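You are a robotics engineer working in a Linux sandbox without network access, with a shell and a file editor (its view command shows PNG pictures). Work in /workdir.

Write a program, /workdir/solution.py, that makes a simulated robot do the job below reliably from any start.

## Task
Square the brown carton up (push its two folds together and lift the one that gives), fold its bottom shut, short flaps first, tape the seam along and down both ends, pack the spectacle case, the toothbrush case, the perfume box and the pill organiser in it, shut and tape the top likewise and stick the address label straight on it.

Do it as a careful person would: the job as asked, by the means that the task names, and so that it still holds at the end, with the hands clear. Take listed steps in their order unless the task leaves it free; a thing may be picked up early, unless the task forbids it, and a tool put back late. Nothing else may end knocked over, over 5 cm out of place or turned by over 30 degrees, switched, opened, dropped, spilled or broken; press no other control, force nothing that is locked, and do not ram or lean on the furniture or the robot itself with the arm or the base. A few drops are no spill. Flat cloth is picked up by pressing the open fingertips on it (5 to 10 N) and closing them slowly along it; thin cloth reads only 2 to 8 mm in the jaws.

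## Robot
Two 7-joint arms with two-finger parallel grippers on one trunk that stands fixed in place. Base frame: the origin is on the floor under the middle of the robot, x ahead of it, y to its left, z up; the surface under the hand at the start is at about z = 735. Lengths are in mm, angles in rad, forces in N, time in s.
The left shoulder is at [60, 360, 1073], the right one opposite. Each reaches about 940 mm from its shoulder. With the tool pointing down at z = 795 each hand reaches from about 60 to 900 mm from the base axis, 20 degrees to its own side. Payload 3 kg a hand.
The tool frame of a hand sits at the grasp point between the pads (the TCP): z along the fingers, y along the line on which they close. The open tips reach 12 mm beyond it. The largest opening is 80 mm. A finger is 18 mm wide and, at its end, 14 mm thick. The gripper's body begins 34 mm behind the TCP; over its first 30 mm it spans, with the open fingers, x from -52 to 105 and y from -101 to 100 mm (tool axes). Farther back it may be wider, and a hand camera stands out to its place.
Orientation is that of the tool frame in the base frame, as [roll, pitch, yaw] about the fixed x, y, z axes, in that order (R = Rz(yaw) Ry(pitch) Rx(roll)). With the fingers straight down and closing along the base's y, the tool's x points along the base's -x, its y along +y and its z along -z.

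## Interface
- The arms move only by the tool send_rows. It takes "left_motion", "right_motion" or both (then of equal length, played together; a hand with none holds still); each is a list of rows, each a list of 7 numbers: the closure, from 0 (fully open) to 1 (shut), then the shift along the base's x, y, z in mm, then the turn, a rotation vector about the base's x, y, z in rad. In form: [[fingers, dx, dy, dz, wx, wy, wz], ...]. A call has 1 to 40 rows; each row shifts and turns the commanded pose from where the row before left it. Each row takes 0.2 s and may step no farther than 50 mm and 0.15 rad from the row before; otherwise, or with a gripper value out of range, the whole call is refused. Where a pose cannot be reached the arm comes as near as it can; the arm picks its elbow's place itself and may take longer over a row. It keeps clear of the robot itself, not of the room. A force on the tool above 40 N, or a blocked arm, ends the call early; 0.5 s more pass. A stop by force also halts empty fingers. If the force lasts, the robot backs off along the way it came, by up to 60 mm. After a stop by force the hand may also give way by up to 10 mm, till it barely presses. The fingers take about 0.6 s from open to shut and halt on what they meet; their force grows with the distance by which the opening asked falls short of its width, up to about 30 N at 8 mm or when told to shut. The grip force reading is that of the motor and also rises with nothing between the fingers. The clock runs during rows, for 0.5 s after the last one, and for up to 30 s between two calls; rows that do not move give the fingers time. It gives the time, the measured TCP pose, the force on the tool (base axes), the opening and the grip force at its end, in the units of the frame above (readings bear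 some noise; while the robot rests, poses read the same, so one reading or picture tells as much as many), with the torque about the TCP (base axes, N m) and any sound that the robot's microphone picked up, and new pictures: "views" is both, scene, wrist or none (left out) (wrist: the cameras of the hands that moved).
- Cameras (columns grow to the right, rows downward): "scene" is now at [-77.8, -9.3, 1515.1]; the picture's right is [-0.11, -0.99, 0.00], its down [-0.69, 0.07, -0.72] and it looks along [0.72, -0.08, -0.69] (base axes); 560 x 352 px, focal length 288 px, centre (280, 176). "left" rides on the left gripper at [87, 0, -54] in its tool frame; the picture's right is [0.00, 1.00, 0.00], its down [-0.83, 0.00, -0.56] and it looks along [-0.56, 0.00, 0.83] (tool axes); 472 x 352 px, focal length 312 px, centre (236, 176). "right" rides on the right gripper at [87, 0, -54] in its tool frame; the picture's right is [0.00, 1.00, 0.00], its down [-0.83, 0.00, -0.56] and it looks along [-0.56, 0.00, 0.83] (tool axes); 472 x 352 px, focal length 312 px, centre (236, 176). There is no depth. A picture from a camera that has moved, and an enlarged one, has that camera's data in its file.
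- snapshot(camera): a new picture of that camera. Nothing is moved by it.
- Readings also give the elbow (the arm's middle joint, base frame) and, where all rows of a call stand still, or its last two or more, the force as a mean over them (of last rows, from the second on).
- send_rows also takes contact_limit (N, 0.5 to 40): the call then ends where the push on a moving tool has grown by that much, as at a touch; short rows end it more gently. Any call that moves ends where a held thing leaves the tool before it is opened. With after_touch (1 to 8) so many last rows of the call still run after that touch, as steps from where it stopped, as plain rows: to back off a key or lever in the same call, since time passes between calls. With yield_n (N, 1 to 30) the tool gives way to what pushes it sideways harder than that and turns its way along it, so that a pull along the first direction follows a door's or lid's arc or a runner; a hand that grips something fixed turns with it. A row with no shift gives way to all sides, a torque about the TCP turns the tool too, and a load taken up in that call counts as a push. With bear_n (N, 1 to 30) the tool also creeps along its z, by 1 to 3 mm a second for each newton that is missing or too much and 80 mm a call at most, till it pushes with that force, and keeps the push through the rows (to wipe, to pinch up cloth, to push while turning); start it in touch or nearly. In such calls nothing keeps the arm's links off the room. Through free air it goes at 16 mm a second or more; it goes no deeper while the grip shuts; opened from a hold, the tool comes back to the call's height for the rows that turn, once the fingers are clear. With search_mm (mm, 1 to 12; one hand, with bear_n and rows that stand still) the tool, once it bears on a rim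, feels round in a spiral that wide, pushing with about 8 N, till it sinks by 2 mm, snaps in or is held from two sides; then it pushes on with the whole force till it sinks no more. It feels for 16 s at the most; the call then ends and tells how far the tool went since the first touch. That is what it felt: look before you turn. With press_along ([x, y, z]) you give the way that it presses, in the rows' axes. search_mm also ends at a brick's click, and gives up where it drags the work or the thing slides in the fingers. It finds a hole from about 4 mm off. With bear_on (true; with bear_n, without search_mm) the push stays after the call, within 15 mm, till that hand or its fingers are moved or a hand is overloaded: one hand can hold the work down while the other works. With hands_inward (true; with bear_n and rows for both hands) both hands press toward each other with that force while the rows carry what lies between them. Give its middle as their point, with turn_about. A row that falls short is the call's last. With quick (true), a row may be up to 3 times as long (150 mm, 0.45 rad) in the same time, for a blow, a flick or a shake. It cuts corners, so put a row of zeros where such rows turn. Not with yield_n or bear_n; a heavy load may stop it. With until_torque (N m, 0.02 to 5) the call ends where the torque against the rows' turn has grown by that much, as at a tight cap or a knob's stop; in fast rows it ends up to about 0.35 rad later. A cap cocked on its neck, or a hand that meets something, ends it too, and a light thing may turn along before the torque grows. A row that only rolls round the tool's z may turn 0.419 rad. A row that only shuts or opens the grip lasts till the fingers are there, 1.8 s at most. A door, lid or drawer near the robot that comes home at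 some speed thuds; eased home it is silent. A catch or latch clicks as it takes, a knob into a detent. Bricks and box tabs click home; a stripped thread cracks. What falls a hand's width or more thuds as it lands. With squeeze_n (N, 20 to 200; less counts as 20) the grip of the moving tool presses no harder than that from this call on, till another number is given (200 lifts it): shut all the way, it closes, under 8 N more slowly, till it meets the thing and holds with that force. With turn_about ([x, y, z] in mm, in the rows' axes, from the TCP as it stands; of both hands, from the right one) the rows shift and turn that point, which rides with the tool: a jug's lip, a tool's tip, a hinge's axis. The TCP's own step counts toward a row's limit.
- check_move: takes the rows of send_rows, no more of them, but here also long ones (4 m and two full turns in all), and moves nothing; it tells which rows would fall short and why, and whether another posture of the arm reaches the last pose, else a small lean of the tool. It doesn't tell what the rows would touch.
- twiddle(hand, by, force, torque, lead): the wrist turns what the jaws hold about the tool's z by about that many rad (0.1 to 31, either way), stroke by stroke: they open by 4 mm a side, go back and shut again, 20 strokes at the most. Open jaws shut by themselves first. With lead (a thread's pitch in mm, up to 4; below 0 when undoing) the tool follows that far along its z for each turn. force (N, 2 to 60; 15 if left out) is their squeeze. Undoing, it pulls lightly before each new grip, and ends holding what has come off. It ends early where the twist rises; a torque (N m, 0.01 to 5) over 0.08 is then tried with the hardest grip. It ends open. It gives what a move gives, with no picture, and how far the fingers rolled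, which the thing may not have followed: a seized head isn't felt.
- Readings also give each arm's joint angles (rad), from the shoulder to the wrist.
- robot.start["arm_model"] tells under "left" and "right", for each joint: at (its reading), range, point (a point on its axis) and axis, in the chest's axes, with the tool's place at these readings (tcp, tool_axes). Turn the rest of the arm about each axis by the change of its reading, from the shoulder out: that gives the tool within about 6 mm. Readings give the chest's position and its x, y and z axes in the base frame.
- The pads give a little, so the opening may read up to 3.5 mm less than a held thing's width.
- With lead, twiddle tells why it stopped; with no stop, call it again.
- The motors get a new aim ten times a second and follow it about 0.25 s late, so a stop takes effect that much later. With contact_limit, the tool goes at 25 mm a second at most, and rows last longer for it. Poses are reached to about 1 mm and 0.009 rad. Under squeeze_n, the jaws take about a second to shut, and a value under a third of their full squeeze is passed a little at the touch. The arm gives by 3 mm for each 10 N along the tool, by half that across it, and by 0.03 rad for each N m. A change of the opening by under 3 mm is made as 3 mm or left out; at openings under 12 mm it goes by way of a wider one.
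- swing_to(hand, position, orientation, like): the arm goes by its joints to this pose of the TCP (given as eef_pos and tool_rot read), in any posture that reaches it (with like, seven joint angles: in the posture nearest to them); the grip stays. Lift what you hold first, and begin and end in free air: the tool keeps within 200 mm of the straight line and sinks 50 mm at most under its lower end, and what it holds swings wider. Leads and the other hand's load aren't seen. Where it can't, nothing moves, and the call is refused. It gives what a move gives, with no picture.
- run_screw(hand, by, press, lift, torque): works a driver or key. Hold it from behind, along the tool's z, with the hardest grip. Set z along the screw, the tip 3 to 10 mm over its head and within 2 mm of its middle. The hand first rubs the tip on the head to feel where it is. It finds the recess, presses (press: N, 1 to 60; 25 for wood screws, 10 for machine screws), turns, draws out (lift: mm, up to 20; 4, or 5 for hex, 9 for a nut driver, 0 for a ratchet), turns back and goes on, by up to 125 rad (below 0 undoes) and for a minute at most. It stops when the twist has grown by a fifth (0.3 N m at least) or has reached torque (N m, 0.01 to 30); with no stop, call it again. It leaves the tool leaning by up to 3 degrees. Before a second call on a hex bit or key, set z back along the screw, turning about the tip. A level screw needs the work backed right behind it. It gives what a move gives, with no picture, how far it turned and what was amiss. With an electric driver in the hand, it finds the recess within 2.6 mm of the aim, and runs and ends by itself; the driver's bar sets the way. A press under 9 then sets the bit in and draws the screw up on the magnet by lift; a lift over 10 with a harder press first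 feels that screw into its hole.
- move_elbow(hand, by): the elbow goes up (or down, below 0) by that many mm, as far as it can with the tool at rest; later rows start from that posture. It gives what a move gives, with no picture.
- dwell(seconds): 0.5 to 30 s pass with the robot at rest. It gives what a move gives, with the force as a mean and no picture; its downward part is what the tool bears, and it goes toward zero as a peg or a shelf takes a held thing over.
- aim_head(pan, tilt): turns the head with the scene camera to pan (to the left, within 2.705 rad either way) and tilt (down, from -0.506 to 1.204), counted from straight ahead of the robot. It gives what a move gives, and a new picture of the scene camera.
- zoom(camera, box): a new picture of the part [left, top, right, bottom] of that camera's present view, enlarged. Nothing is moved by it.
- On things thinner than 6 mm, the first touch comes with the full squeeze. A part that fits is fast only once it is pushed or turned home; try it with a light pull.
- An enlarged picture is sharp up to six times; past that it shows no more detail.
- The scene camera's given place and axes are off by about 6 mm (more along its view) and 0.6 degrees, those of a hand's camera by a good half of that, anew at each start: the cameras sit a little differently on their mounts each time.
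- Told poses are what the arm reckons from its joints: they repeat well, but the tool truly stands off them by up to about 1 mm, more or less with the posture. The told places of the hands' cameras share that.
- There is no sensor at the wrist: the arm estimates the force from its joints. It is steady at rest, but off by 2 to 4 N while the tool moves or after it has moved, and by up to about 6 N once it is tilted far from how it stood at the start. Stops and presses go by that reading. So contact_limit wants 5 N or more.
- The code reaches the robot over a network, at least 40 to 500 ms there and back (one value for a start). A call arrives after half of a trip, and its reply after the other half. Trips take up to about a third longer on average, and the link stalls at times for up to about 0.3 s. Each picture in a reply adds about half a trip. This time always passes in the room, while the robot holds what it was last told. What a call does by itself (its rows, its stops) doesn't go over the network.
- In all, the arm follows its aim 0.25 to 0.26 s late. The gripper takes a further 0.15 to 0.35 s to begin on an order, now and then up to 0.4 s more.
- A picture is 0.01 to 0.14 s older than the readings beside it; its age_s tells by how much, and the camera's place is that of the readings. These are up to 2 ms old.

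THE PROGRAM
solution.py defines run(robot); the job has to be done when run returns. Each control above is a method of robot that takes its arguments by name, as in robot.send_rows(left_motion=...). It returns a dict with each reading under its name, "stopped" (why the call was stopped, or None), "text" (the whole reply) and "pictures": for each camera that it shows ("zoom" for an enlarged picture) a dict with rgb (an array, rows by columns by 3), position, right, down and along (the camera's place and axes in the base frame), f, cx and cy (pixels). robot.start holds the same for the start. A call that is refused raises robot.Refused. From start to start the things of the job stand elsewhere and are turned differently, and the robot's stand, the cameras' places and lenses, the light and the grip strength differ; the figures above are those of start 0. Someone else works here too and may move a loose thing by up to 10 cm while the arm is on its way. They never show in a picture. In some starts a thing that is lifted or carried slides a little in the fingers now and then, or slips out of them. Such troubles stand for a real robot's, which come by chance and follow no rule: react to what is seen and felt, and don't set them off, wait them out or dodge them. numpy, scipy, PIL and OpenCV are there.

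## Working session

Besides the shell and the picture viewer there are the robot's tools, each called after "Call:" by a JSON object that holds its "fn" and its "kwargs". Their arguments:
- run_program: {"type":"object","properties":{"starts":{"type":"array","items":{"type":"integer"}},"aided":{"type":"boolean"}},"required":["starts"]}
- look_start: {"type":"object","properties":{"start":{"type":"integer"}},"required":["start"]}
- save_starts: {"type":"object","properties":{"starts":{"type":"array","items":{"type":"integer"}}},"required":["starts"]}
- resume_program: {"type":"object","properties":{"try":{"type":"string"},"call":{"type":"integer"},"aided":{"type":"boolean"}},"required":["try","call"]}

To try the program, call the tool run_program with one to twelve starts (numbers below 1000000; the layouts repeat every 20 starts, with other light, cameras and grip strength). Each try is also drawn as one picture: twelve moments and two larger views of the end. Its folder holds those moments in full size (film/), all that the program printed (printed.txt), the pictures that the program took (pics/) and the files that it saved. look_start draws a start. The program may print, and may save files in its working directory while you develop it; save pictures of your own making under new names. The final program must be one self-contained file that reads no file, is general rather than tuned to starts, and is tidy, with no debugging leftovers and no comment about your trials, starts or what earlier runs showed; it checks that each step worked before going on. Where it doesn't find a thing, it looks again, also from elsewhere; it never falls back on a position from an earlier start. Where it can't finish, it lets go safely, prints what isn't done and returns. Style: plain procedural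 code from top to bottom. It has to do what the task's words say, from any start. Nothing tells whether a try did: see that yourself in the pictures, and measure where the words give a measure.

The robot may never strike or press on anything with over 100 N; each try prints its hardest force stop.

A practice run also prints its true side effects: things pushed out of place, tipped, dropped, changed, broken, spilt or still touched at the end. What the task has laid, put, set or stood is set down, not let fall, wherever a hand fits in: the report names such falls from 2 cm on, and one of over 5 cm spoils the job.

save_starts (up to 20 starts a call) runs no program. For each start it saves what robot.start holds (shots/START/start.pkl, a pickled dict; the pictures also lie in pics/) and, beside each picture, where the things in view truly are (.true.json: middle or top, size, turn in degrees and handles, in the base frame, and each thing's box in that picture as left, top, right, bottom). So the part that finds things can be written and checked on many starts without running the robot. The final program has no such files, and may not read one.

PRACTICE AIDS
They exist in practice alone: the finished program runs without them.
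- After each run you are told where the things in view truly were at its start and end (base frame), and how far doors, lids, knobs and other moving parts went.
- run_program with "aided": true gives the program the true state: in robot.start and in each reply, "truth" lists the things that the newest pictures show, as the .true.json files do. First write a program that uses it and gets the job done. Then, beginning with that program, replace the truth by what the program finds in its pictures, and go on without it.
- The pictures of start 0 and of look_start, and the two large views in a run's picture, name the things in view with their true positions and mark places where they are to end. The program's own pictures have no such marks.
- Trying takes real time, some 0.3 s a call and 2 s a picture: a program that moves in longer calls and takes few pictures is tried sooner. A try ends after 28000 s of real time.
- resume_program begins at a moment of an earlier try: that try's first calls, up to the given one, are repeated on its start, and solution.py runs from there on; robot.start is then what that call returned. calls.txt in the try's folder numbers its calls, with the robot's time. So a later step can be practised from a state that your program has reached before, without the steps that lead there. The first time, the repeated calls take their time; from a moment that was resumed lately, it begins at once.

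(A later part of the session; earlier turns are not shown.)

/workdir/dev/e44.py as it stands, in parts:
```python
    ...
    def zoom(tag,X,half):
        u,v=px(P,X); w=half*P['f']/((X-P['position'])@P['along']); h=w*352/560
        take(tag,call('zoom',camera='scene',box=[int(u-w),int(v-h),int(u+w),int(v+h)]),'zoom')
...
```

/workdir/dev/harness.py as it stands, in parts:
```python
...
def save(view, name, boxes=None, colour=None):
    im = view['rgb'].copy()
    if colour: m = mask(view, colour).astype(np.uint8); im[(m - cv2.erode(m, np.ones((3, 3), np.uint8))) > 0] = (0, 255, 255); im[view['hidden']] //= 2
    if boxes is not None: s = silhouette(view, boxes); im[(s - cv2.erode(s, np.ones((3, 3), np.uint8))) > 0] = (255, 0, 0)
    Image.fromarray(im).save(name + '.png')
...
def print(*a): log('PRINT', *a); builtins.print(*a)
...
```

```bash
cd /workdir && cat src/c_models.py src/d_see.py
```

```text
# ---------------------------------------------------------------- the things

# The carton: half its inside length and width, half the walls' height, the flaps' length, the card's thickness.
HALF_LONG, HALF_WIDE, HALF_HIGH, FLAP, CARD = 120., 85., 50.5, 85., 3.5
SHORT_HINGE = HALF_HIGH - CARD
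# The height of the upper hinge line over the table, on the other flaps and on the closed bottom.
RIM = {False: 2 * HALF_HIGH + FLAP + .5, True: 2 * HALF_HIGH + 2}
# The upper flaps' angles inward, from the right long one round by the short one ahead.
OPEN, TUCKED, SPREAD, SHUT = (0, 0, 0, 0), (0, 60, 0, 60), (-64, 0, -64, 0), (90, 90, 90, 90)
# The things to pack, in order: their size, and how much smaller their round edges make them look.
ITEMS = {'spectacle case': ((145, 52, 34), 10), 'perfume box': ((85, 45, 36), 2),
         'toothbrush case': ((185, 32, 26), 7), 'pill organiser': ((125, 34, 22), 5)}
# How high the label lies on its feeder, and how far to the right of the seam its middle is to go.
LABEL_HEIGHT, LABEL_LANE = 75., -43.
# The tape gun lies on its side. Its frame: from the middle of the handle, x toward the roller, z up.
GUN_HEIGHT = 29.
ROLLER = vec(236, -33, 0)
GUN = np.array([block((-57, -10, -14), (70, 10, 14)), block((0, -1, -25), (134, 1, 25), turn(UP, 59.7), vec(167.5, 64.7, 0))]
               + [block((-52, -14, -26), (52, 14, 26), turn(UP, a), vec(130.5, 26, 0)) for a in range(0, 180, 30)])
# What its side plate leaves in sight when it lies overturned.
OVERTURNED_GUN = np.array([block((-57, -10, -21), (54, 10, 7))]
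                          + [[(130.5 + side * half, y, z) for half, y in edges for side in (1, -1) for z in (-27, 23)]
                             for edges in (((50, -43), (37, -65)), ((37, -65), (14, -78)))])
# When it stands on its roll and its butt: all of it, and what is in sight from the side of its plate.
STANDING_GUNS = [np.array(boxes) @ (turn(vec(0, 1, 0), -20) @ turn(vec(1, 0, 0), -90)).T + 2 * UP for boxes in (
    GUN, [GUN[0], block((96, 52, -26), (165, 74, -10)), block((96, -22, -12), (165, 0, 26)), block((224, -45, -12), (248, -21, 25))])]


def panels(corners, hinge, lower, upper):
    """The walls round these four corners and their flaps, folded inward by the given angles (None for no flap)."""
    boxes = []
    for i in range(4):
        start, along = corners[i], corners[(i + 1) % 4] - corners[i]
        length = np.linalg.norm(along)
        along = along / length
        out = np.cross(along, hinge)
        boxes.append(block((0, 0, -HALF_HIGH), (length, CARD, HALF_HIGH), (along, out, hinge), start))
        for way, angle in ((-hinge, lower[i]), (hinge, upper[i])):
            if angle is not None:
                axes = along, out * cos(angle) + way * sin(angle), way * cos(angle) - out * sin(angle)
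                boxes.append(block((2.5, 0, 0), (length - 2.5, CARD, FLAP), axes, start + way * (SHORT_HINGE if i % 2 else HALF_HIGH)))
    return np.array(boxes)


def flat_carton(x, y, yaw):
    """The carton lying flat about the middle between its folds; its own y runs to the fold that lies on the table."""
    low, lifted = CARD, CARD + 2 * HALF_WIDE * sin(2)
    corners = [vec(0, 205, low), vec(0, -35, low), vec(0, -205, lifted), vec(0, 35, lifted)]
    return stand(panels(corners, vec(-1, 0, 0), [0] * 4, [0] * 4), x, y, yaw)


def carton(x, y, yaw, right=0., ahead=0., left=0., behind=0., shear=0., upright=False):
    """The standing carton, its seam along yaw, with the angles of its upper flaps."""
    z, lean = RIM[upright] - HALF_HIGH, HALF_WIDE * sin(shear)
    corners = [vec(a * HALF_LONG + b * lean, b * HALF_WIDE * cos(shear), z) for a, b in ((-1, -1), (1, -1), (1, 1), (-1, 1))]
    return stand(panels(corners, UP, [90 if upright else 0] * 4, [right, ahead, left, behind]), x, y, yaw)


def brick(x, y, yaw, size):
    return stand([block((-size[0] / 2, -size[1] / 2, 0), (size[0] / 2, size[1] / 2, size[2]))], x, y, yaw)


def gun(x, y, yaw, lift=0., pitch=0., roll=0., boxes=GUN):
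    """The tape gun, which may be lifted and tilted by something under it."""
    return stand(boxes @ (turn(vec(0, 1, 0), pitch) @ turn(vec(1, 0, 0), roll)).T + UP * (GUN_HEIGHT + lift), x, y, yaw)


def label(x, y, yaw, height=LABEL_HEIGHT):
    """The label, its long side along yaw."""
    return stand([block((-57, -38, height - .3), (57, 38, height))], x, y, yaw)


def feeder(x, y, yaw):
    """The feeder under the label at this place, with the label's free end."""
    return stand([block((-33, -60, 0), (85, 60, LABEL_HEIGHT)), block((-57, -38, LABEL_HEIGHT - 3), (0, 38, LABEL_HEIGHT))], x, y, yaw)


# ---------------------------------------------------------------- pictures

# Colours against the table's grey, as (least hue, most hue, least saturation, most saturation, least brightness).
COLOURS = {'carton': (15, 48, .25, 9, .08), 'gun': (-15, 50, .52, 9, .08), 'shaded gun': (-20, 46, .3, 9, .06),
           'red': (-20, 17, .45, 9, .12), 'spectacle case': (-170, -105, .22, 9, .1), 'perfume box': (-55, 4, .12, .55, .45),
           'toothbrush case': (155, 205, .32, 9, .1), 'pill organiser': (46, 75, .65, 9, .2),
           'label': (-180, 180, 0, .2, 1.22), 'paper': (-180, 180, 0, .22, .65), 'not dark': (-180, 180, 0, 9, .65)}


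def project(view, points, mount=None):
    """Pixels and depths of points; mount is the camera's error as a shift and a rotation vector."""
    mount = S['mount'][view['camera']] if mount is None else mount
    local = ((points - view['position']) @ view['axes'].T - mount[:3]) @ Rotation.from_rotvec(mount[3:]).as_matrix()
    depth = np.maximum(local[..., 2:], 5.)
    return view['f'] * local[..., :2] / depth + vec(view['cx'] - .5, view['cy'] - .5), depth[..., 0]


def on_level(view, pixel, z):
    """Where the ray through a pixel meets the height z."""
    mount = S['mount'][view['camera']]
    ray = vec(pixel[0] + .5 - view['cx'], pixel[1] + .5 - view['cy'], view['f'])
    ray = Rotation.from_rotvec(mount[3:]).apply(ray) @ view['axes']
    origin = view['position'] + mount[:3] @ view['axes']
    return origin + ray * (z - origin[2]) / min(ray[2], -1e-6)


def sample(image, pixels):
    """An image's values at these pixels, and nan outside it."""
    grid = np.clip(pixels, -9, 9999).astype(np.float32).reshape(-1, 1 if pixels.ndim < 3 else pixels.shape[-2], 2)
    values = cv2.remap(image.astype(np.float32), grid, None, cv2.INTER_LINEAR, borderValue=(np.nan,) * 3)
    return values.reshape(pixels.shape[:-1] + image.shape[2:])


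def silhouette(view, boxes):
    image = np.zeros(view['rgb'].shape[:2], np.uint8)
    for pixels in project(view, boxes)[0]:
        cv2.fillConvexPoly(image, cv2.convexHull(np.clip(pixels * 8, -1e5, 1e5).astype(np.int32)), 1, shift=3)
    return image


def hidden_by_robot(view):
    """The pixels that the robot itself covers."""
    hidden = np.zeros(view['rgb'].shape[:2], np.uint8)
    for hand in HANDS:
        p, R = pose(hand)
        half = S[hand + '_width'] / 2
        fingers = [block((-11, side * (half - 1), -36), (11, side * (half + thick), tip), R.T, p)
                   for side in (1, -1) for thick, tip in ((18, 14), (30, -12))]
        hidden |= silhouette(view, np.array(fingers))
        if hand == view['camera']:
            continue
        arm = np.c_[arm_balls(hand, joints(hand)), ARM_RADII]
        limbs = [np.linspace(arm[i], arm[j], 6) for i, j in ((0, 1), (4, 5), (5, 7), (5, 8), (6, 9), (9, 10))]
        balls = np.vstack(limbs + [arm, hand_balls(p, R)[6:]])
        for pixel, depth, radius in zip(*project(view, balls[:, :3]), balls[:, 3]):
            if depth > radius and np.abs(pixel).max() < 1e4:
                cv2.circle(hidden, (int(pixel[0]), int(pixel[1])), int(view['f'] * (radius + 6) / depth), 1, -1)
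    return hidden > 0


def make_view(camera, picture):
    view = dict(picture, camera=camera, axes=np.array([picture[k] for k in ('right', 'down', 'along')], float))
    view['hidden'] = hidden_by_robot(view)
    return view


def set_white(views):
    """Take a camera's grey from the middle of the table."""
    near, right, left = S['table']
    grid = np.mgrid[near + 20:near + 340:40j, right + 230:left - 100:60j].reshape(2, -1).T
    points = np.c_[grid, np.full(len(grid), TABLE)]
    colours = np.vstack([sample(np.where(v['hidden'][..., None], np.nan, v['rgb']), project(v, points)[0]) for v in views])
    logs = np.log(colours[np.isfinite(colours).all(1)] + 5)
    greys = logs[np.ptp(logs, axis=1) < .28]
    white = np.median(greys if len(greys) > 20 else logs, axis=0)
    for reach in (.2, .12, .08):
        off = logs - white
        near = (np.ptp(off, axis=1) < reach) & (np.abs(off[:, 1]) < .3)
        white = np.median(logs[near], axis=0) if near.any() else white
    S['white'][views[0]['camera']] = np.exp(white) - 5


def mask(view, colour):
    """Which pixels have this colour."""
    if colour not in view:
        light = cv2.GaussianBlur(view['rgb'].astype(np.float32), (0, 0), .8) / S['white'][view['camera']]
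        r, g, b = np.log(light + .02).transpose(2, 0, 1)
        x, y = (2 * r - g - b) / 6 ** .5, (g - b) / 2 ** .5
        hue0, hue1, pale, deep, dark = COLOURS[colour]
        saturation = np.hypot(x, y)
        view[colour] = (((np.degrees(np.arctan2(y, x)) - hue0) % 360 <= hue1 - hue0) & (saturation >= pale) & (saturation < deep)
                        & (light.max(2) > dark))
    return view[colour]


def outline(view, boxes, colour, reach):
    """Match points on the outline of the boxes with the nearest border of the colour, within reach mm.

    Gives the points (as two corners and a share), the normals in mm a pixel, the matched pixels and the number tried.
    """
    pixels = project(view, boxes)[0]
    ends, shares = [], []
    for k, corners in enumerate(pixels):
        hull = cv2.convexHull(corners.astype(np.float32), returnPoints=False)[:, 0]
        for i, j in zip(hull, np.roll(hull, -1)):
            n = min(int(np.linalg.norm(corners[j] - corners[i]) / 5), 150)
            ends += [(8 * k + i, 8 * k + j)] * n
            shares += list((np.arange(n) + .5) / n)
    ends, shares = np.array(ends + [(0, 7)]), np.array(shares + [.5])[:, None]
    a, b = boxes.reshape(-1, 3)[ends.T]
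    at, depth = project(view, a + (b - a) * shares)
    along = np.diff(pixels.reshape(-1, 2)[ends], axis=1)[:, 0]
    normal = along[:, ::-1] * vec(1, -1) / (np.linalg.norm(along, axis=1, keepdims=True) + 1e-9)
    scale = depth / view['f']
    offsets = np.linspace(-1, 1, 41) * np.maximum(reach / scale, 2.5)[:, None]
    lines = at[:, None] + offsets[..., None] * normal[:, None]
    seen = (sample(silhouette(view, boxes), at + 2.5 * normal) < .1) & (sample(view['hidden'], lines).sum(1) == 0)
    profile = sample(cv2.GaussianBlur(mask(view, colour).astype(np.float32), (0, 0), 1), lines) - .5
    steps = (profile[:, :-1] >= 0) & (profile[:, 1:] < 0)
    rows, i = np.arange(len(at)), np.where(steps, np.abs(np.arange(40) - 19.5), 99).argmin(1)
    found = seen & steps[rows, i]
    part = profile[rows, i] / (profile[rows, i] - profile[rows, i + 1] + 1e-9)
    border = lines[rows, i] + part[:, None] * (lines[rows, i + 1] - lines[rows, i])
    return ends[found], shares[found], (normal * scale[:, None])[found], border[found], seen.sum()


def fit(model, guess, spread, colour, views, reaches=(14, 8, 4), cameras=()):
    """Fit model(*values) to the borders of a colour, and with it the mounts of the named cameras.

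    The values stay within about spread of the guess. Gives them and the share of the outline that matches.
    """
    n = len(guess)
    values = np.r_[guess, np.zeros(6 * len(cameras))]
    prior = values.copy()
    spread = np.r_[spread, np.ravel([vec(4, 4, 7, .008, .008, .008) * (1 if c == 'scene' else .55) for c in cameras])]

    def errors(values):
        corners = model(*values[:n]).reshape(-1, 3)
        mounts = dict(zip(cameras, values[n:].reshape(-1, 6)))
        out = []
        for view, (ends, shares, normal, border, _) in zip(views, matches):
            a, b = corners[ends.T]
            out.append(((project(view, a + (b - a) * shares, mounts.get(view['camera']))[0] - border) * normal).sum(1))
        return np.concatenate(out)

    def cost(values):
        off = errors(values)
        return np.r_[np.sign(off) * np.sqrt(np.log1p((off * 4 / reach) ** 2)), 2 * (values - prior) / spread]

    for reach in reaches:
        matches = [outline(view, model(*values[:n]), colour, reach) for view in views]
        values = least_squares(cost, values, x_scale=spread, max_nfev=12).x
        S['mount'].update(zip(cameras, values[n:].reshape(-1, 6)))
    return values[:n], (np.abs(errors(values)) < 2.5).sum() / max(sum(match[4] for match in matches), 25)


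def search(model, starts, colour, views):
    """From each start, shift and turn the model till it covers the most of the colour; the best come first."""
    gains = [np.where(view['hidden'], 0, mask(view, colour) * 2 - 1).astype(np.int8) for view in views]

    def cover(values):
        boxes = model(*values)
        return sum((silhouette(view, boxes) * gain).sum() for view, gain in zip(views, gains))

    results = []
    for start in starts:
        values = np.array(start, float)
        best = cover(values)
        for step in (24, 12, 6, 3):
            for _ in range(8):
                trials = values + np.eye(3, len(values))[[0, 1, 2, 0, 1, 2]] * vec(1, 1, .6, -1, -1, -.6)[:, None] * step
                scores = [cover(trial) for trial in trials]
                if max(scores) <= best:
                    break
                values, best = trials[np.argmax(scores)], max(scores)
        results.append((best, values))
    return [values for _, values in sorted(results, key=lambda result: -result[0])]


def on_feeder(view, place):
    """The share of the feeder round a label at this place that is dark, as it should be."""
    rim = (silhouette(view, feeder(*place[:2], 0)) > silhouette(view, label(*place[:2], 0))) & ~view['hidden']
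    return (rim & ~mask(view, 'not dark')).sum() / max(rim.sum(), 1)


def patches(view, colour, z, area):
    """The places, at height z, of the patches of a colour that are about area mm2 large in the picture."""
    image = cv2.morphologyEx((mask(view, colour) & ~view['hidden']).astype(np.uint8), cv2.MORPH_OPEN, np.ones((2, 2), np.uint8))
    _, _, stats, middles = cv2.connectedComponentsWithStats(image)
    found = []
    for pixels, middle in zip(stats[1:, cv2.CC_STAT_AREA], middles[1:]):
        place = on_level(view, middle, z)
        ratio = pixels * (project(view, place)[1] / view['f']) ** 2 / area
        if .15 < ratio < 3 and 380 < place[0] < 1080 and abs(place[1]) < 850 and (colour != 'label' or on_feeder(view, place) > .45):
            found.append((abs(np.log(ratio)), place))
    return [place for _, place in sorted(found, key=lambda patch: patch[0])[:4]]
```

```bash
cd /workdir && sed -n 1,125p src/e_routes.py; cat src/f_move.py
```

```text
# ---------------------------------------------------------------- routes

def tip_at(point, z, side, closure):
    """The waypoint that puts the middle between the fingertips on a point."""
    R = tool(z, side)
    return point - 12 * R[:, 2], R, closure


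def raised(waypoint, shift):
    return (waypoint[0] + shift, *waypoint[1:])


def carton_axes(place, upright):
    """The seam's direction u, the direction w to its right, and points from the middle of the upper hinge lines."""
    u, w = heading(place[2])
    return u, w, lambda a, b, h: vec(place[0], place[1], TABLE + RIM[upright] + h) + u * a + w * b


def half_diagonal(angle):
    """How far the flat carton's two folds are from its middle when they have opened by this angle."""
    return np.hypot(HALF_LONG + HALF_WIDE * cos(angle), HALF_WIDE * sin(angle))


def squaring_routes(flat, goal):
    """Stages of (step, {hand: route}) that square the flat carton up and stand it at goal, bottom flaps up."""
    def pair(middle, frame, left, right, lean):
        ways = []
        for side, offset in ((1, left), (-1, right)):
            R = frame @ turn(vec(1, 0, 0), -side * lean) @ tool(-UP, vec(0, side, 0))
            ways.append((middle + frame @ offset - R @ vec(-9, 0, 12), R, .45))
        return ways

    def folds(angle, push):
        """Where the two folds are when the walls have opened by this angle and the right fold has risen."""
        tilt = angle * .415
        return (vec(-12, 205 - 240 * (1 - cos(tilt)) - push, 3.5 + 240 * sin(tilt) + min(angle, 1)),
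                vec(-12, -205 + 170 * (1 - cos(angle - tilt)) + push, 9 + 170 * sin(angle - tilt) - min(angle, 3)))

    def lying(angle, push, height=0):
        return pair(vec(flat[0], flat[1], TABLE + height), turn(UP, flat[2]), *folds(angle, push), 7)

    def carried(x, y, z, angle, lean, roll, yaw):
        half = half_diagonal(angle) - 2
        return pair(vec(x, y, z), turn(UP, yaw) @ turn(vec(0, 1, 0), roll), vec(-12, half, 0), vec(-12, -half, 0), lean)

    start = vec(flat[0], flat[1], TABLE) + turn(UP, flat[2]) @ (sum(folds(60, 3)) / 2 * vec(0, 1, 1))
    air, down = vec(goal[0] - 50, goal[1] + 40, 950), vec(goal[0], goal[1], TABLE + HALF_HIGH + FLAP + .5)
    yaw = goal[2] - 53
    keys = np.array([(*start, 60, 7, 0, flat[2]), (*(start + air)[:2] / 2, 940, 75, 50, 0, flat[2] / 2),
                     (*air, 85, 90, 0, 0), (*air, 95, 90, 90, 0), (*down + 26 * UP, 126, 90, 90, yaw),
                     (*down, 126, 90, 90, yaw), (*down, 60, 90, 90, yaw)])
    stages = [(45, [lying(0, -9, 130)]), (15, [lying(0, -9, 45), lying(0, -9, 10)]), (5, [lying(0, -9)]), (4, [lying(0, 7)]),
              (5, [lying(6, 7), lying(12, 7), lying(20, 6), lying(28, 5)]), (10, [lying(45, 4), lying(60, 3)])]
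    for a, b, n in zip(keys, keys[1:], (16, 12, 20, 14, 5, 20)):
        stages.append((45, [carried(*key) for key in np.linspace(a, b, n + 1)[1:]]))
    stages.append((45, [[raised(way, 150 * UP) for way in stages[-1][1][-1]]]))
    return [(step, {hand: [both[i] for both in ways] for i, hand in enumerate(HANDS)}) for step, ways in stages]


def bending_route(hand, place, shear, goal, angle):
    """One hand's part in pushing the standing carton's folds together till they open by this angle, and leaving it at goal."""
    def fold(place, opened, gap, height):
        out = heading(place[2] + 35)[0] * (1 if hand == 'left' else -1)
        middle = vec(place[0], place[1], TABLE + 150 + height)
        return tip_at(middle + out * (half_diagonal(opened) + gap), -out * cos(15) - UP * sin(15), UP, .72)

    start = place - vec(0, 0, shear * .37)
    return ([fold(start, 90 - shear, 35, 150), fold(start, 90 - shear, 35, 0), fold(start, 110, 0, 0)]
            + [fold(goal, angle, 0, 0), fold(goal, 90, 35, 0), fold(goal, 90, 35, 150)])


def tucking_route(hand, place, side):
    """One hand's part in bending a short bottom flap far inward, where it keeps the carton square."""
    u, w, at = carton_axes(place, False)
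    out = u * np.sign(u[1]) * (1 if hand == 'left' else -1)

    def finger(angle):
        lean = np.interp(angle, [-20, 30, 128], [14, 20, 32])
        point = at(0, -26 * side, -CARD) + out * HALF_LONG + 46 * (UP * cos(angle) - out * sin(angle))
        point += (out * cos(angle) + UP * sin(angle)) * (CARD + 14 * abs(cos(angle + lean)))
        return tip_at(point, -out * sin(lean) - UP * cos(lean), w * side, 1.)

    above = raised(finger(-20), 70 * UP)
    return [above] + [finger(a) for a in (*np.linspace(-20, 128, 20), 110, 90, 70, 50)] + [above]


def dragging_routes(place, shear, goal, upright):
    """Routes that pinch one of the two flaps that stand up and drag the carton to goal, clear of the table's edge."""
    routes = []
    spin = wrap(goal[2] - place[2])
    for side in (1, -1):
        def pinch(share, height, closure):
            x, y, yaw = place + share * vec(goal[0] - place[0], goal[1] - place[1], spin)
            inside = S['table'][0] + 118 - 2 * abs(yaw - 90) if 0 < share < 1 and not upright else 0
            u, w, at = carton_axes((max(x, inside), y, yaw), upright)
            if upright:
                return at(side * (HALF_LONG + CARD / 2), 0, 60 + height), tool(-UP, w), closure
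            return at(-side * HALF_WIDE * sin(shear), side * (HALF_WIDE * cos(shear) + CARD / 2), 67 + height), tool(-UP, u), closure

        route = [pinch(0, 90, .4), pinch(0, 0, .4)] + [pinch(s, 0, 1) for s in np.linspace(0, 1, 9)] + [pinch(1, 0, .4), pinch(1, 90, .4)]
        routes += [route, other_way(route)]
    return routes


def closing_routes(place, upright, flaps):
    """The parts of both hands in shutting the upper flaps, which stand at these angles."""
    u, w, at = carton_axes(place, upright)
    far, near = flaps[0], flaps[2]

    def level(depth, b, h, closure, pitch, roll=0):
        side = UP * cos(roll) - w * sin(roll)
        return tip_at(at(HALF_LONG - depth, b, h), -u * cos(pitch) - side * sin(pitch), side, closure)

    def pinch(angle, closure, depth=33):
        return level(depth, HALF_WIDE - 68 * sin(angle) + 1.75 * cos(angle), 68 * cos(angle) + 1.75 * sin(angle), closure, 8, angle)

    def straddle(depth, b, h):
        return tip_at(at(depth + 40 - HALF_LONG, b, h) + 9 * leaning[:, 0], leaning[:, 2], w, 0.)

    def above(a, b, h):
        return tip_at(at(a, b, h), -UP, -u, 0.)

    def hook(angle, depth, gap):
        """One open finger behind the near long flap, depth below its edge."""
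        edge = at(50, -HALF_WIDE, 0) + (w * sin(angle) + UP * cos(angle)) * FLAP - (w * cos(angle) - UP * sin(angle)) * CARD
# ---------------------------------------------------------------- moving

def call(name, **arguments):
    try:
        reply = getattr(S['robot'], name)(**arguments)
    except S['robot'].Refused as refusal:
        raise RuntimeError('%s was refused: %s' % (name, refusal))
    S.update(reply)
    if 'left the tool' in (reply.get('stopped') or ''):
        S['held'] = {}
    return reply


def pose(hand):
    return vec(*S[hand + '_eef_pos']), Rotation.from_euler('xyz', S[hand + '_tool_rot']).as_matrix()


def joints(hand):
    return vec(*S[hand + '_joint angles'])


def other(hand):
    return HANDS[hand == 'left']


def move(routes, step=45, angle=.14, **options):
    """Play the hands' routes together. True if it ended at a touch that was asked for; any other stop is an error."""
    rows, aim = {hand: [] for hand in routes}, dict(S['aim'])
    for ways in zip(*routes.values()):
        changes = {}
        for hand, way in zip(routes, ways):
            changes[hand] = np.r_[way[0] - aim[hand][0], Rotation.from_matrix(way[1] @ aim[hand][1].T).as_rotvec()]
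            aim[hand] = way[:2]
            S['closure'][hand] = way[2] if len(way) > 2 else S['closure'][hand]
        n = int(max(max(np.linalg.norm(c[:3]) / step, np.linalg.norm(c[3:]) / angle) for c in changes.values()) - 1e-6) + 1
        for hand in routes:
            rows[hand] += [np.r_[S['closure'][hand], changes[hand] / n].tolist()] * n
    count = len(rows[hand])
    for part in np.array_split(np.arange(count), (count + 39) // 40):
        stopped = call('send_rows', **{hand + '_motion': rows[hand][part[0]:part[-1] + 1] for hand in routes}, **options)['stopped']
        if stopped:
            break
    for hand in routes:
        S['aim'][hand] = pose(hand) if stopped or 'bear_n' in options else aim[hand]
    if stopped and 'as much as was asked' not in stopped:
        raise RuntimeError('a move was stopped: ' + stopped)
    return bool(stopped)


def go(hand, *route, **options):
    return move({hand: route}, **options)


def shift(hand, by, **options):
    return go(hand, raised(S['aim'][hand], by), **options)


def grip(hand, closure, **options):
    go(hand, (*S['aim'][hand], closure), **options)
    return S[hand + '_width']


def bear_down(hand, force):
    """Press down and keep the push while the other hand works."""
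    go(hand, *[S['aim'][hand]] * 8, bear_n=force, press_along=[0, 0, -1], bear_on=True)


def lift_off(hand, by):
    """End such a push."""
    shift(hand, by, step=15)
    S['aim'][hand] = pose(hand)


def crowding(gap, wanted):
    return 10 * np.clip(1 - gap / wanted, 0, None) ** 2


def room_boxes():
    """The wall to the right of the table and the door frame that stands out from it."""
    near, right, _ = S['table']
    return [block((-500, right - 500, 0), (1500, right - 15, 2500)), block((-500, right - 500, 0), (near + 10, right + 105, 2500))]


def mind_wall(hand, path):
    if (distance(arm_balls(hand, path), room_boxes()) - ARM_RADII).min() < -10:
        raise RuntimeError('the wall leaves the %s arm no room' % hand)


def strain(hand, q, avoid=()):
    """How near the postures come to the joints' limits, the room, the things and the balls to avoid."""
    margin = np.minimum(q - LIMITS[:, 0], LIMITS[:, 1] - q)
    margin[..., 3] = np.minimum(margin[..., 3], q[..., 3] - .45)
    balls = arm_balls(hand, q)
    boxes = room_boxes() + [box for name in ('carton', 'label') for box in S['boxes'].get(name, ())]
    gap = np.minimum(distance(balls, boxes), balls[..., 2] - TABLE - 45) - ARM_RADII
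    cost = crowding(margin, .35).sum(-1) + crowding(gap.min(-1), 30)
    if len(avoid):
        squares = (balls ** 2).sum(-1)[..., None] - 2 * balls @ avoid[:, :3].T + (avoid[:, :3] ** 2).sum(1)
        cost += crowding(((np.sqrt(np.maximum(squares, 0)) - avoid[:, 3]).min(-1) - ARM_RADII).min(-1), 50)
    return cost


def plan(hand, routes, avoid=(), like=None):
    """The easiest of the routes, as (cost, the posture to begin it in, route)."""
    best = (np.inf, None, None)
    for route in routes:
        poses = dense(route)
        q = postures(hand, *poses[0])
        if len(q):
            path = track(hand, q, poses)
            miss = np.linalg.norm(chain(hand, path)[-1][0] - np.array([p for p, _ in poses])[:, None], axis=-1)
            cost = (strain(hand, path, avoid) + miss ** 2).max(0)
            if like is None:
                cost += .5 * (path[..., 1:3] ** 2).sum(-1).mean(0) + .05 * ((q - REST) ** 2).sum(1)
            else:
                cost += 10 * ((q - like) ** 2).sum(1)
            if cost.min() < best[0]:
                best = (cost.min(), q[cost.argmin()], route)
    return best


def swing_straight(hand, q, splits=3):
    """Go to a posture by the joints, in halves where the whole way is refused."""
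    p, R = chain(hand, q)[-1]
    try:
        reply = call('swing_to', hand=hand, position=p.tolist(), orientation=Rotation.from_matrix(R).as_euler('xyz').tolist(), like=q.tolist())
    except RuntimeError:
        if not splits:
            raise
        swing_straight(hand, (joints(hand) + q) / 2, splits - 1)
        return swing_straight(hand, q, splits - 1)
    S['aim'][hand] = pose(hand)
    if reply['stopped']:
        raise RuntimeError('a swing was stopped: ' + reply['stopped'])


def swing(hand, q):
    """Go to a posture: along a flat arch with a load, and by way of higher ones if the direct way comes near something."""
    def nearest(q, goal):
        return np.clip(track(hand, q, between(chain(hand, q)[-1], goal, 40, .15))[-1, 0], LIMITS[:, 0] + .1, LIMITS[:, 1] - .1)

    def higher(q):
        return nearest(q, raised(chain(hand, q)[-1], 120 * UP))

    def cost(way):
        path = np.vstack([np.linspace(a, b, 14)[1:] for a, b in zip([now] + way, way)])
        fingers = np.vstack([hand_balls(p, R) for p, R in zip(*chain(hand, path)[-1])])
        apart = np.linalg.norm(fingers[:, None, :3] - arm[:, :3], axis=-1) - fingers[:, 3:] - arm[:, 3]
        return strain(hand, path, arm).max() + crowding(min(room(fingers, boxes), apart.min()), 30)

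    now = joints(hand)
    if np.abs(q - now).max() < .02:
        return
    arm = np.vstack([np.c_[arm_balls(other(hand), joints(other(hand))), ARM_RADII], hand_balls(*pose(other(hand)))])
    boxes = room_boxes() + things()
    ways = [[q], [higher(q), q], [higher(now), q], [higher(now), higher(q), q], [REST, q], [higher(now), REST, higher(q), q]]
    costs = [cost(way) + .5 * len(way) for way in ways]
    if hand in S['held']:
        line = [within_reach(hand, raised(p, 40 * UP)) for p in between(chain(hand, now)[-1], chain(hand, q)[-1], 150, .5)]
        ways.append([nearest(start, goal) for start, goal in zip(np.linspace(now, q, len(line) + 1)[1:], line[:-1])] + [q])
        costs.append(cost(ways[-1]) - 10)
    for posture in ways[np.argmin(costs)]:
        mind_wall(hand, np.linspace(joints(hand), posture, 9)[2:])
        if np.abs(posture - joints(hand)).max() > .01:
            swing_straight(hand, posture)


def enter(hand, routes, **options):
    """Swing to the beginning of the easiest route and give that route."""
    cost, q, route = plan(hand, routes, **options)
    if cost > 100:
        raise RuntimeError('out of the reach of the %s arm' % hand)
    mind_wall(hand, track(hand, q, dense(route)))
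    swing(hand, q)
    go(hand, route[0])
    return route


def rest(*hands):
    for hand in hands or HANDS:
        swing(hand, REST)


def set_down(hand, there):
    """Lower what a hand holds till it touches or is there, let it go and go up again."""
    above = S['aim'][hand]
    if go(hand, raised(there, 32 * UP), step=5, contact_limit=10):
        raise RuntimeError('something is in the way of what the hand holds')
    go(hand, raised(there, -3 * UP), step=3, contact_limit=6)
    del S['held'][hand]
    grip(hand, 1 - (S[hand + '_width'] + 10) / 80, squeeze_n=200)
    go(hand, above, step=25)


def let_go(*hands):
    """Set down what these hands still hold, open them and take them out of the way, as far as each of these can be done."""
    def lower_carton():
        move({hand: [raised(S['aim'][hand], (TABLE + 70 - S['aim'][hand][0][2]) * UP)] for hand in HANDS}, 5, contact_limit=10)

    def put_back(hand):
        grasp = S['held'][hand]
        shift(hand, 100 * UP, step=20)
        set_down(hand, enter(hand, [[raised(grasp, 200 * UP), grasp]])[1])

    def withdraw(hand):
        S['held'].pop(hand, None)
        grip(hand, min(S['closure'][hand], .7), squeeze_n=200)
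        if S['aim'][hand][0][2] < TABLE + 330:
            shift(hand, 10 * UP - 45 * S['aim'][hand][1][:, 2], step=10)
            shift(hand, 90 * UP, step=25)

    for hand in hands:
        S['aim'][hand] = pose(hand)
    if len(S['held']) == 2:
        parts = [(lower_carton,)]
    else:
        parts = [(put_back, hand) for hand in hands if hand in S['held'] and S[hand + '_width'] > 5]
    for part, *arguments in parts + [(part, hand) for part in (withdraw, rest) for hand in hands]:
        try:
            part(*arguments)
        except RuntimeError as trouble:
            print('While letting go,', trouble)


def attempt(step, *arguments, hands=HANDS, tries=3):
    """Do a step; where it goes wrong, let go with these hands and begin it again."""
    for _ in range(tries - 1):
        try:
            return step(*arguments)
        except RuntimeError as trouble:
            print('Trying again, because', trouble)
            let_go(*hands)
            glance()
    return step(*arguments)
```

```bash
cd /workdir && ls runs/148_start146 runs/148_start146/film; cat dev/pc.py; head -c 600 runs/148_start146/printed.txt
```

```text
runs/148_start146:
calls.txt
film
film.png
pics
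printed.txt
solution.py

runs/148_start146/film:
00_0s.png
01_5s.png
02_20s.png
03_30s.png
04_31s.png
05_32s.png
06_40s.png
07_52s.png
08_63s.png
09_80s.png
10_93s.png
11_100s.png
"""pc.py RUN call... -> picture files of these calls"""
import sys,glob,os
d='/workdir/runs/'+sys.argv[1]
calls=[int(l.split()[0]) for l in open(d+'/calls.txt') if l.split() and l.split()[-1] in('snapshot','zoom','aim_head')]
pics=sorted([p for p in glob.glob(d+'/pics/*.png') if not os.path.basename(p).startswith('000')],key=lambda p:int(os.path.basename(p).split('_')[0]))
m=dict(zip(calls,pics))
print(*[m[min(m,key=lambda c:abs(c-int(a)))] for a in sys.argv[2:]])
Trying again, because the carton does not stand as it should
Stopping, because the carton does not stand as it should
Not done: square the carton up; bend the short bottom flaps in; fold the bottom shut; tape the bottom; turn the carton over; spread the top flaps; pack the spectacle case; pack the perfume box; pack the toothbrush case; pack the pill organiser; fold the top shut; tape the top; lay the label on; press the label down straight; put the tape gun back
```

```bash
cd /workdir && python3 - <<'EOF'
from PIL import Image
fs=['07_52s','08_63s','09_80s']
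ims=[Image.open(f'runs/148_start146/film/{f}.png') for f in fs]
print(ims[0].size)
W,H=ims[0].size
out=Image.new('RGB',(1500,500))
for i,im in enumerate(ims):
    c=im.crop((int(W*.35),int(H*.2),int(W*.72),int(H*.75))).resize((500,465),Image.LANCZOS)
    out.paste(c,(500*i,0))
out.save('m.png')
EOF
cat dev/harness.py; cat dev/build.py
```

```text
(640, 400)

# ---- dev harness
import pickle, base64, builtins, traceback, time
from PIL import Image
np.set_printoptions(precision=1, suppress=True, linewidth=200)
TR = {}; N = [0]
def log(*a):
    with open('log.txt', 'a') as f: builtins.print('[%d]' % N[0], *a, file=f)
_call = call
def extra():
    return ' | '.join(l for l in S['text'].split('\n') if not any(l.startswith(k) for k in('time_s','left_','right_','chest','head pan','pictures','stops so')) and 'joints allow' not in l).replace('the force on the tool changed by as much as was asked','touch').replace("; the commanded pose now lies on the row's line, as far along as the tool got",'')[:170]
def call(name, **k):
    N[0] += 1
    r = _call(name, **k); t = r.get('truth')
    if t:
        t = t['things'] if isinstance(t, dict) else t
        TR.update({x['name']: x for x in t}); S['seen'] = [x['name'] for x in t]
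    if name in ('send_rows', 'swing_to') and (r.get('stopped') or 'reach' in r['text'] or 'thud' in r['text'] or 'crack' in r['text']): log('  ', name, extra())
    return r
def show(tag=''):
    log(tag, *['%s p%s F%s w%s g%s' % (h[0], np.array(S[h+'_eef_pos']), np.array(S[h+'_contact_force']), S[h+'_width'], S[h+'_grasp_force']) for h in HANDS], extra())
def true_place(name):
    try:
        if name in ITEMS: t = TR[name]; return vec(*t['centre'][:2], t['yaw'])
        if name == 'tape gun': t = TR['red tape gun']; return vec(*t['handles'][0][:2], t['yaw'])
        if name == 'label': t = TR['address label']; return vec(*t['centre'][:2], t['yaw'] + 90)
        c = TR['brown carton']
        if name == 'flat carton': return vec(*(vec(*c['centre'][:2]) + 85 * heading(c['yaw'])[0][:2]), c['yaw'] + 90)
        return vec(*(vec(*c['centre']) - (1 if c['centre'][2] < 830 else -1) * 86.75 * np.cross(UP, heading(c['yaw'])[0]))[:2], c['yaw'])
    except KeyError: return None
def err(name, p):
    t = true_place(name)
    return '' if t is None else 'err %s' % vec(*(p - t)[:2], wrap(p[2] - t[2]))
def true_flaps():
    k = 't' if S['upright'] else 'b'
    return ' '.join(n.split()[2][:2] + '=%g' % t['now'] for n, t in sorted(TR.items()) if 'now' in t and n in S.get('seen', ()) and n.split()[3][0] == k)
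def save(view, name, boxes=None, colour=None):
    im = view['rgb'].copy()
    if colour: m = mask(view, colour).astype(np.uint8); im[(m - cv2.erode(m, np.ones((3, 3), np.uint8))) > 0] = (0, 255, 255); im[view['hidden']] //= 2
    if boxes is not None: s = silhouette(view, boxes); im[(s - cv2.erode(s, np.ones((3, 3), np.uint8))) > 0] = (255, 0, 0)
    Image.fromarray(im).save(name + '.png')
_fit = fit
def fit(model, guess, spread, colour, views, *a):
    v, m = _fit(model, guess, spread, colour, views, *a); S['fit'] = (v, m)
    S.setdefault('fits', []).append(round(float(m), 2))
    for i, view in enumerate(views[:3]): save(view, 'f%03d_%d' % (N[0], i), model(*v), colour)
    if len(a) > 1 or len(guess) > 3 or len(views) > 1: pickle.dump(dict(views=[{k: x for k, x in w.items() if k not in COLOURS} for w in views], S=state(), TR=dict(TR), guess=guess), open('f%03d.pkl' % N[0], 'wb'))
    return v, m
_locate = locate
def locate(name, *hands):
    S['fits'] = []; p = _locate(name, *hands); log(name, hands or '', p, err(name, p), sorted(set(S['fits']))[:-4:-1], *([S['upset'], S['fit'][0][3:], '%.1f' % S['lift'], TR.get('red tape gun', {}).get('tilt')] if name == 'tape gun' else ['ON SIDE'] if name in ITEMS and S['size'][name] != ITEMS[name][0] else [])); return p
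_slide = slide
def slide(name, goal, r):
    log('SLIDE', name, S['place'][name], '->', goal); _slide(name, goal, r)
_glance = glance
def glance():
    b = dict(S['place']); _glance()
    for n in S['boxes']:
        if np.abs(b[n] - S['place'][n])[:2].max() > 7: log('GLANCE', n, b[n], '->', S['place'][n], err(n, S['place'][n]))
_measure = measure_carton
def measure_carton(flaps, *hands):
    S['fits'] = []
    try: return _measure(flaps, *hands)
    finally: v = S['fit'][0]; log('carton', v, err('carton', v[:3]), S['fits'], true_flaps())
_hub = hub
def hub():
    h = _hub(); t = TR.get('red tape gun'); o = ''
    if t and 'red tape gun' in S['seen']:
        p, R = pose('right'); G = GRASPS['taping'][1] @ R.T; H = G @ (vec(*t['handles'][0]) - p); D = G @ (vec(*t['centre']) - t['handles'][0]); o = 'true tcp %s dir %s' % (-H, D)
    b = S.get('hub', h); log('hub', h.sum(), '%.3f' % ((h ^ b).sum() / max((h | b).sum(), 1)), o, 'grip', S['right_grasp_force'], 'F', S['right_contact_force']); return h
_ml = measure_label
def measure_label():
    S['fits'] = []
    try: return _ml()
    finally: t = TR.get('address label', {}); log('label on', S['fit'][0], err('label', S['fit'][0]), S['fits'], t.get('tilt'), t.get('foot_top_z'))
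_plan = plan
def plan(hand, routes, *a, **k):
    r = _plan(hand, routes, *a, **k)
    if r[0] > 25 and S.get('verbose'): log('   plan', hand, '%.1f' % r[0], r[1])
    return r
def print(*a): log('PRINT', *a); builtins.print(*a)
_contrast = contrast
def contrast(*a):
    r = _contrast(*a); S.setdefault('contrasts', []).extend(r); return r
_taped = taped
def taped():
    r = _taped(); c = np.array(S.pop('contrasts')); log('taped', r, '%.2f' % c.min() if r and c.min() > .2 else (100 * c).astype(int).tolist()); return r
_inside = lies_inside
def lies_inside(name, place):
    r = _inside(name, place); log('inside', name, r); return r
_press = press_roller
def press_roller(*a):
    n = N[0]; w = S['right_width']; r = _press(*a); log('press %.1f in %d' % (r @ a[1], N[0] - n), 'width', w, S['right_width'], 'F', S['right_contact_force']); return r
_move = move
def move(routes, *a, **k):
    r = _move(routes, *a, **k)
    for h in routes:
        miss = S[h + '_eef_pos'] - S['aim'][h][0]
        if np.linalg.norm(miss) > 9: log('   MISS', h, miss, 'F', S[h + '_contact_force'], S[h + '_joint angles'])
    if S.get('verbose'): show(' '.join('%s=%g' % (n.split()[2][:2], t['now']) for n, t in TR.items() if 'wall' in n and n in S['seen']))
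    return r
_mw = mind_wall
def mind_wall(hand, path):
    g = (distance(arm_balls(hand, path), room_boxes()) - ARM_RADII).min()
    if g < 8: log('   WALL', hand, '%.0f' % g)
    _mw(hand, path)
def state():
    return {k: ({a: b for a, b in v.items() if a in ('position', 'axes', 'f', 'cx', 'cy', 'camera')} | {'rgb': v['rgb'].shape} if k == 'head' else v) for k, v in S.items() if k not in ('upset', 'robot', 'pictures', 'truth', 'text', 'fit', 'fits')}
def mark(tag):
    pickle.dump((state(), N[0]), open('state_%s.pkl' % tag, 'wb')); log('== mark', tag, 't=%d' % S['time_s'])
def restore(robot):
    begin(robot)
    if RESUME:
        s, N[0] = pickle.loads(base64.b64decode(RESUME)); S.update(s); S['head']['rgb'] = np.zeros(S['head']['rgb'], np.uint8); S['text'] = ''
def run(robot):
    restore(robot)
    try:
        for i, step in list(enumerate(STEPS))[FIRST:LAST]:
            log('##', step[0]); attempt(*step[2:], tries=step[1]); mark(i + 1)
        if 'extra_step' in globals(): extra_step()
    except Exception as e: log('FAILED',repr(e),[(f.name,f.lineno) for f in traceback.extract_tb(e.__traceback__)][1:]); show()
"""build.py [final] | [run folder prefix or -] [state tag] [first] [last] [extra files]"""
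import sys,glob,base64,pickle
src=''.join(open(f).read() for f in sorted(glob.glob('/workdir/src/?_*.py'))); a=sys.argv[1:]
if a[0]!='final':
    res=None
    if a[0]!='-':
        d=sorted(glob.glob('/workdir/runs/%s*'%a[0]))[0]; b=open('%s/state_%s.pkl'%(d,a[1]),'rb').read(); res=base64.b64encode(b).decode(); print('resume',d.split('/')[-1],'call',pickle.loads(b)[1])
    src+='\nRESUME=%r\nFIRST,LAST=%s,%s\n'%(res,a[2],a[3])+open('/workdir/dev/harness.py').read()+''.join(open(f).read() for f in a[4:])
compile(src,'solution.py','exec'); open('/workdir/solution.py','w').write(src)
```

View /workdir/m.png

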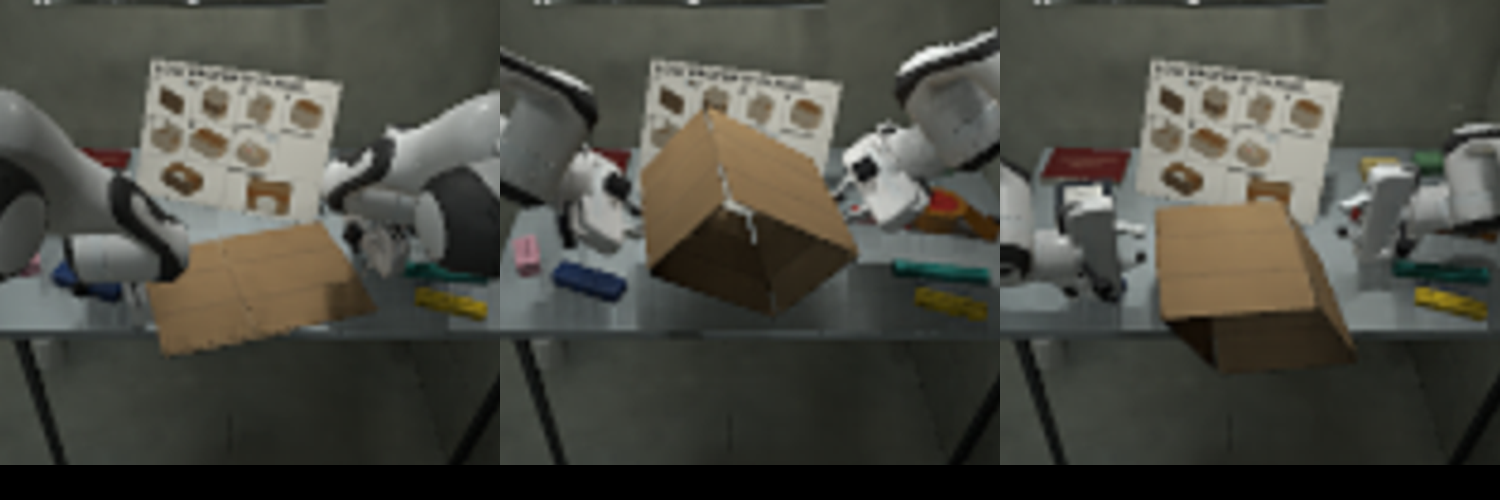

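```bash
cd /workdir && cat > solution.py <<'EOF'
def run(robot):
    s=robot.start
    print([ (k,s[k]) for k in s if 'force' in k or 'eef' in k or 'torque' in k])
    r=robot.zoom(camera='scene',box=[170,60,420,240])
    t=r.get('truth'); t=t['things'] if isinstance(t,dict) else t
    for x in t:
        if x['name'] in('brown carton','brown carton back wall','brown carton left wall'): print({k:v for k,v in x.items() if k in('name','centre','yaw','tilt','now')})
EOF
```

```text
(no output)
```

Call:
{"fn": "resume_program", "kwargs": {"try": "148_start146", "call": 52, "aided": true}}

```text
start 146: the program ran to its end; ended at 66 s after 1 calls; force stops 0; side effects: lp carton is still touched; lp carton right is still touched; lp carton left is still touched; picture: runs/149_start146/film.png
truly, at the start (base frame, mm): brown carton middle [702.0, -13.0, 737.0], turned -76.0 degrees; spectacle case middle [710.0, 220.0, 752.0], turned -112.0 degrees; brown carton inside top [658.0, -24.0, 823.0], turned -76.0 degrees; toothbrush case middle [742.0, -467.0, 748.0], turned -99.0 degrees; perfume box middle [781.0, 355.0, 753.0], turned -163.0 degrees; pill organiser middle [658.0, -460.0, 746.0], turned 71.0 degrees; address label middle [888.0, 249.0, 810.0], turned -80.0 degrees; brown carton back bottom flap middle [652.0, -200.0, 747.0], turned to 0.0 degrees (shut 90.0, open 0.0); brown carton back wall middle [743.0, -178.0, 747.0], turned to 178.0 degrees (shut 90.0, open 0.0); brown carton back top flap middle [834.0, -155.0, 747.0], turned to 0.0 degrees (shut 90.0, open 0.0); brown carton left bottom flap middle [606.0, -1.0, 744.0], turned to 0.0 degrees (shut 90.0, open 0.0); brown carton front bottom flap middle [611.0, -36.0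, 737.0], turned to 0.0 degrees (shut 90.0, open 0.0); brown carton left wall middle [693.0, 21.0, 744.0], turned to 2.0 degrees (shut 90.0, open 0.0); red tape gun middle [915.0, -475.0, 764.0], turned -95.0 degrees; brown carton left top flap middle [780.0, 43.0, 744.0], turned to 0.0 degrees (shut 90.0, open 0.0)
truly, at the end (base frame, mm): brown carton middle [618.0, 22.0, 866.0], turned -112.0 degrees; spectacle case middle [710.0, 220.0, 752.0], turned -112.0 degrees; brown carton inside top [620.0, -30.0, 949.0], turned -112.0 degrees; toothbrush case middle [742.0, -467.0, 748.0], turned -99.0 degrees; perfume box middle [781.0, 355.0, 753.0], turned -163.0 degrees; pill organiser middle [658.0, -460.0, 746.0], turned 71.0 degrees; address label middle [888.0, 249.0, 810.0], turned -80.0 degrees; brown carton left wall middle [696.0, 67.0, 984.0], turned to 89.1 degrees (shut 90.0, open 0.0); brown carton right wall middle [617.0, -129.0, 864.0], turned to 89.1 degrees (shut 90.0, open 0.0); brown carton left bottom flap middle [621.0, 67.0, 1034.0], turned to 0.0 degrees (shut 90.0, open 0.0); brown carton back wall middle [695.0, -83.0, 982.0], turned to 90.9 degrees (shut 90.0, open 0.0); brown carton right bottom flap middle [542.0, -129.0, 913.0], turned to -0.0 degrees (shut 90.0, open 0.0); brown carton left top flap middle [771.0, 68.0, 935.0], turned to 0.0 degrees (shut 90.0, open 0.0); brown carton back bottom flap middle [617.0, -84.0, 1033.0], turned to -0.0 degrees (shut 90.0, open 0.0); brown carton right top flap middle [692.0, -128.0, 814.0], turned to 0.1 degrees (shut 90.0, open 0.0); brown carton front bottom flap middle [540.0, 21.0, 918.0], turned to 0.0 degrees (shut 90.0, open 0.0)
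truly, parts that move: brown carton back bottom flap turns from 90 (shut) to 0 (open) degrees: 0 at the start, 0 to 0 on the way, -0 at the end; brown carton back wall turns from 90 (shut) to 0 (open) degrees: 178 at the start, 90.9 to 178 on the way, 90.9 at the end; brown carton back top flap turns from 90 (shut) to 0 (open) degrees: 0 at the start, 0 to 0 on the way, 0 at the end; brown carton left bottom flap turns from 90 (shut) to 0 (open) degrees: 0 at the start, 0 to 0 on the way, 0 at the end; brown carton front bottom flap turns from 90 (shut) to 0 (open) degrees: 0 at the start, 0 to 0 on the way, 0 at the end; brown carton left wall turns from 90 (shut) to 0 (open) degrees: 2 at the start, 2 to 89.1 on the way, 89.1 at the end; brown carton left top flap turns from 90 (shut) to 0 (open) degrees: 0 at the start, 0 to 0 on the way, 0 at the end; brown carton front top flap turns from 90 (shut) to 0 (open) degrees: 0 at the start, 0 to 3.1 on the way, 3.1 at the end
[('left_eef_pos', [648.6, 130.8, 940.9]), ('left_contact_force', [-2.8, 0.3, 1.2]), ('left_ft_torque', [0.39, 0.31, 0.38]), ('left_grasp_force', 0.0), ('right_eef_pos', [648.1, -194.8, 942.2]), ('right_contact_force', [-2.5, -2.6, -2.7]), ('right_ft_torque', [0.13, -0.05, -0.49]), ('right_grasp_force', 0.0)]
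{'name': 'brown carton', 'centre': [618.0, 22.0, 866.0], 'yaw': -112.0, 'tilt': 48}
{'name': 'brown carton left wall', 'centre': [696.0, 67.0, 984.0], 'now': 89.1}
{'name': 'brown carton back wall', 'centre': [695.0, -83.0, 982.0], 'now': 90.9}
```

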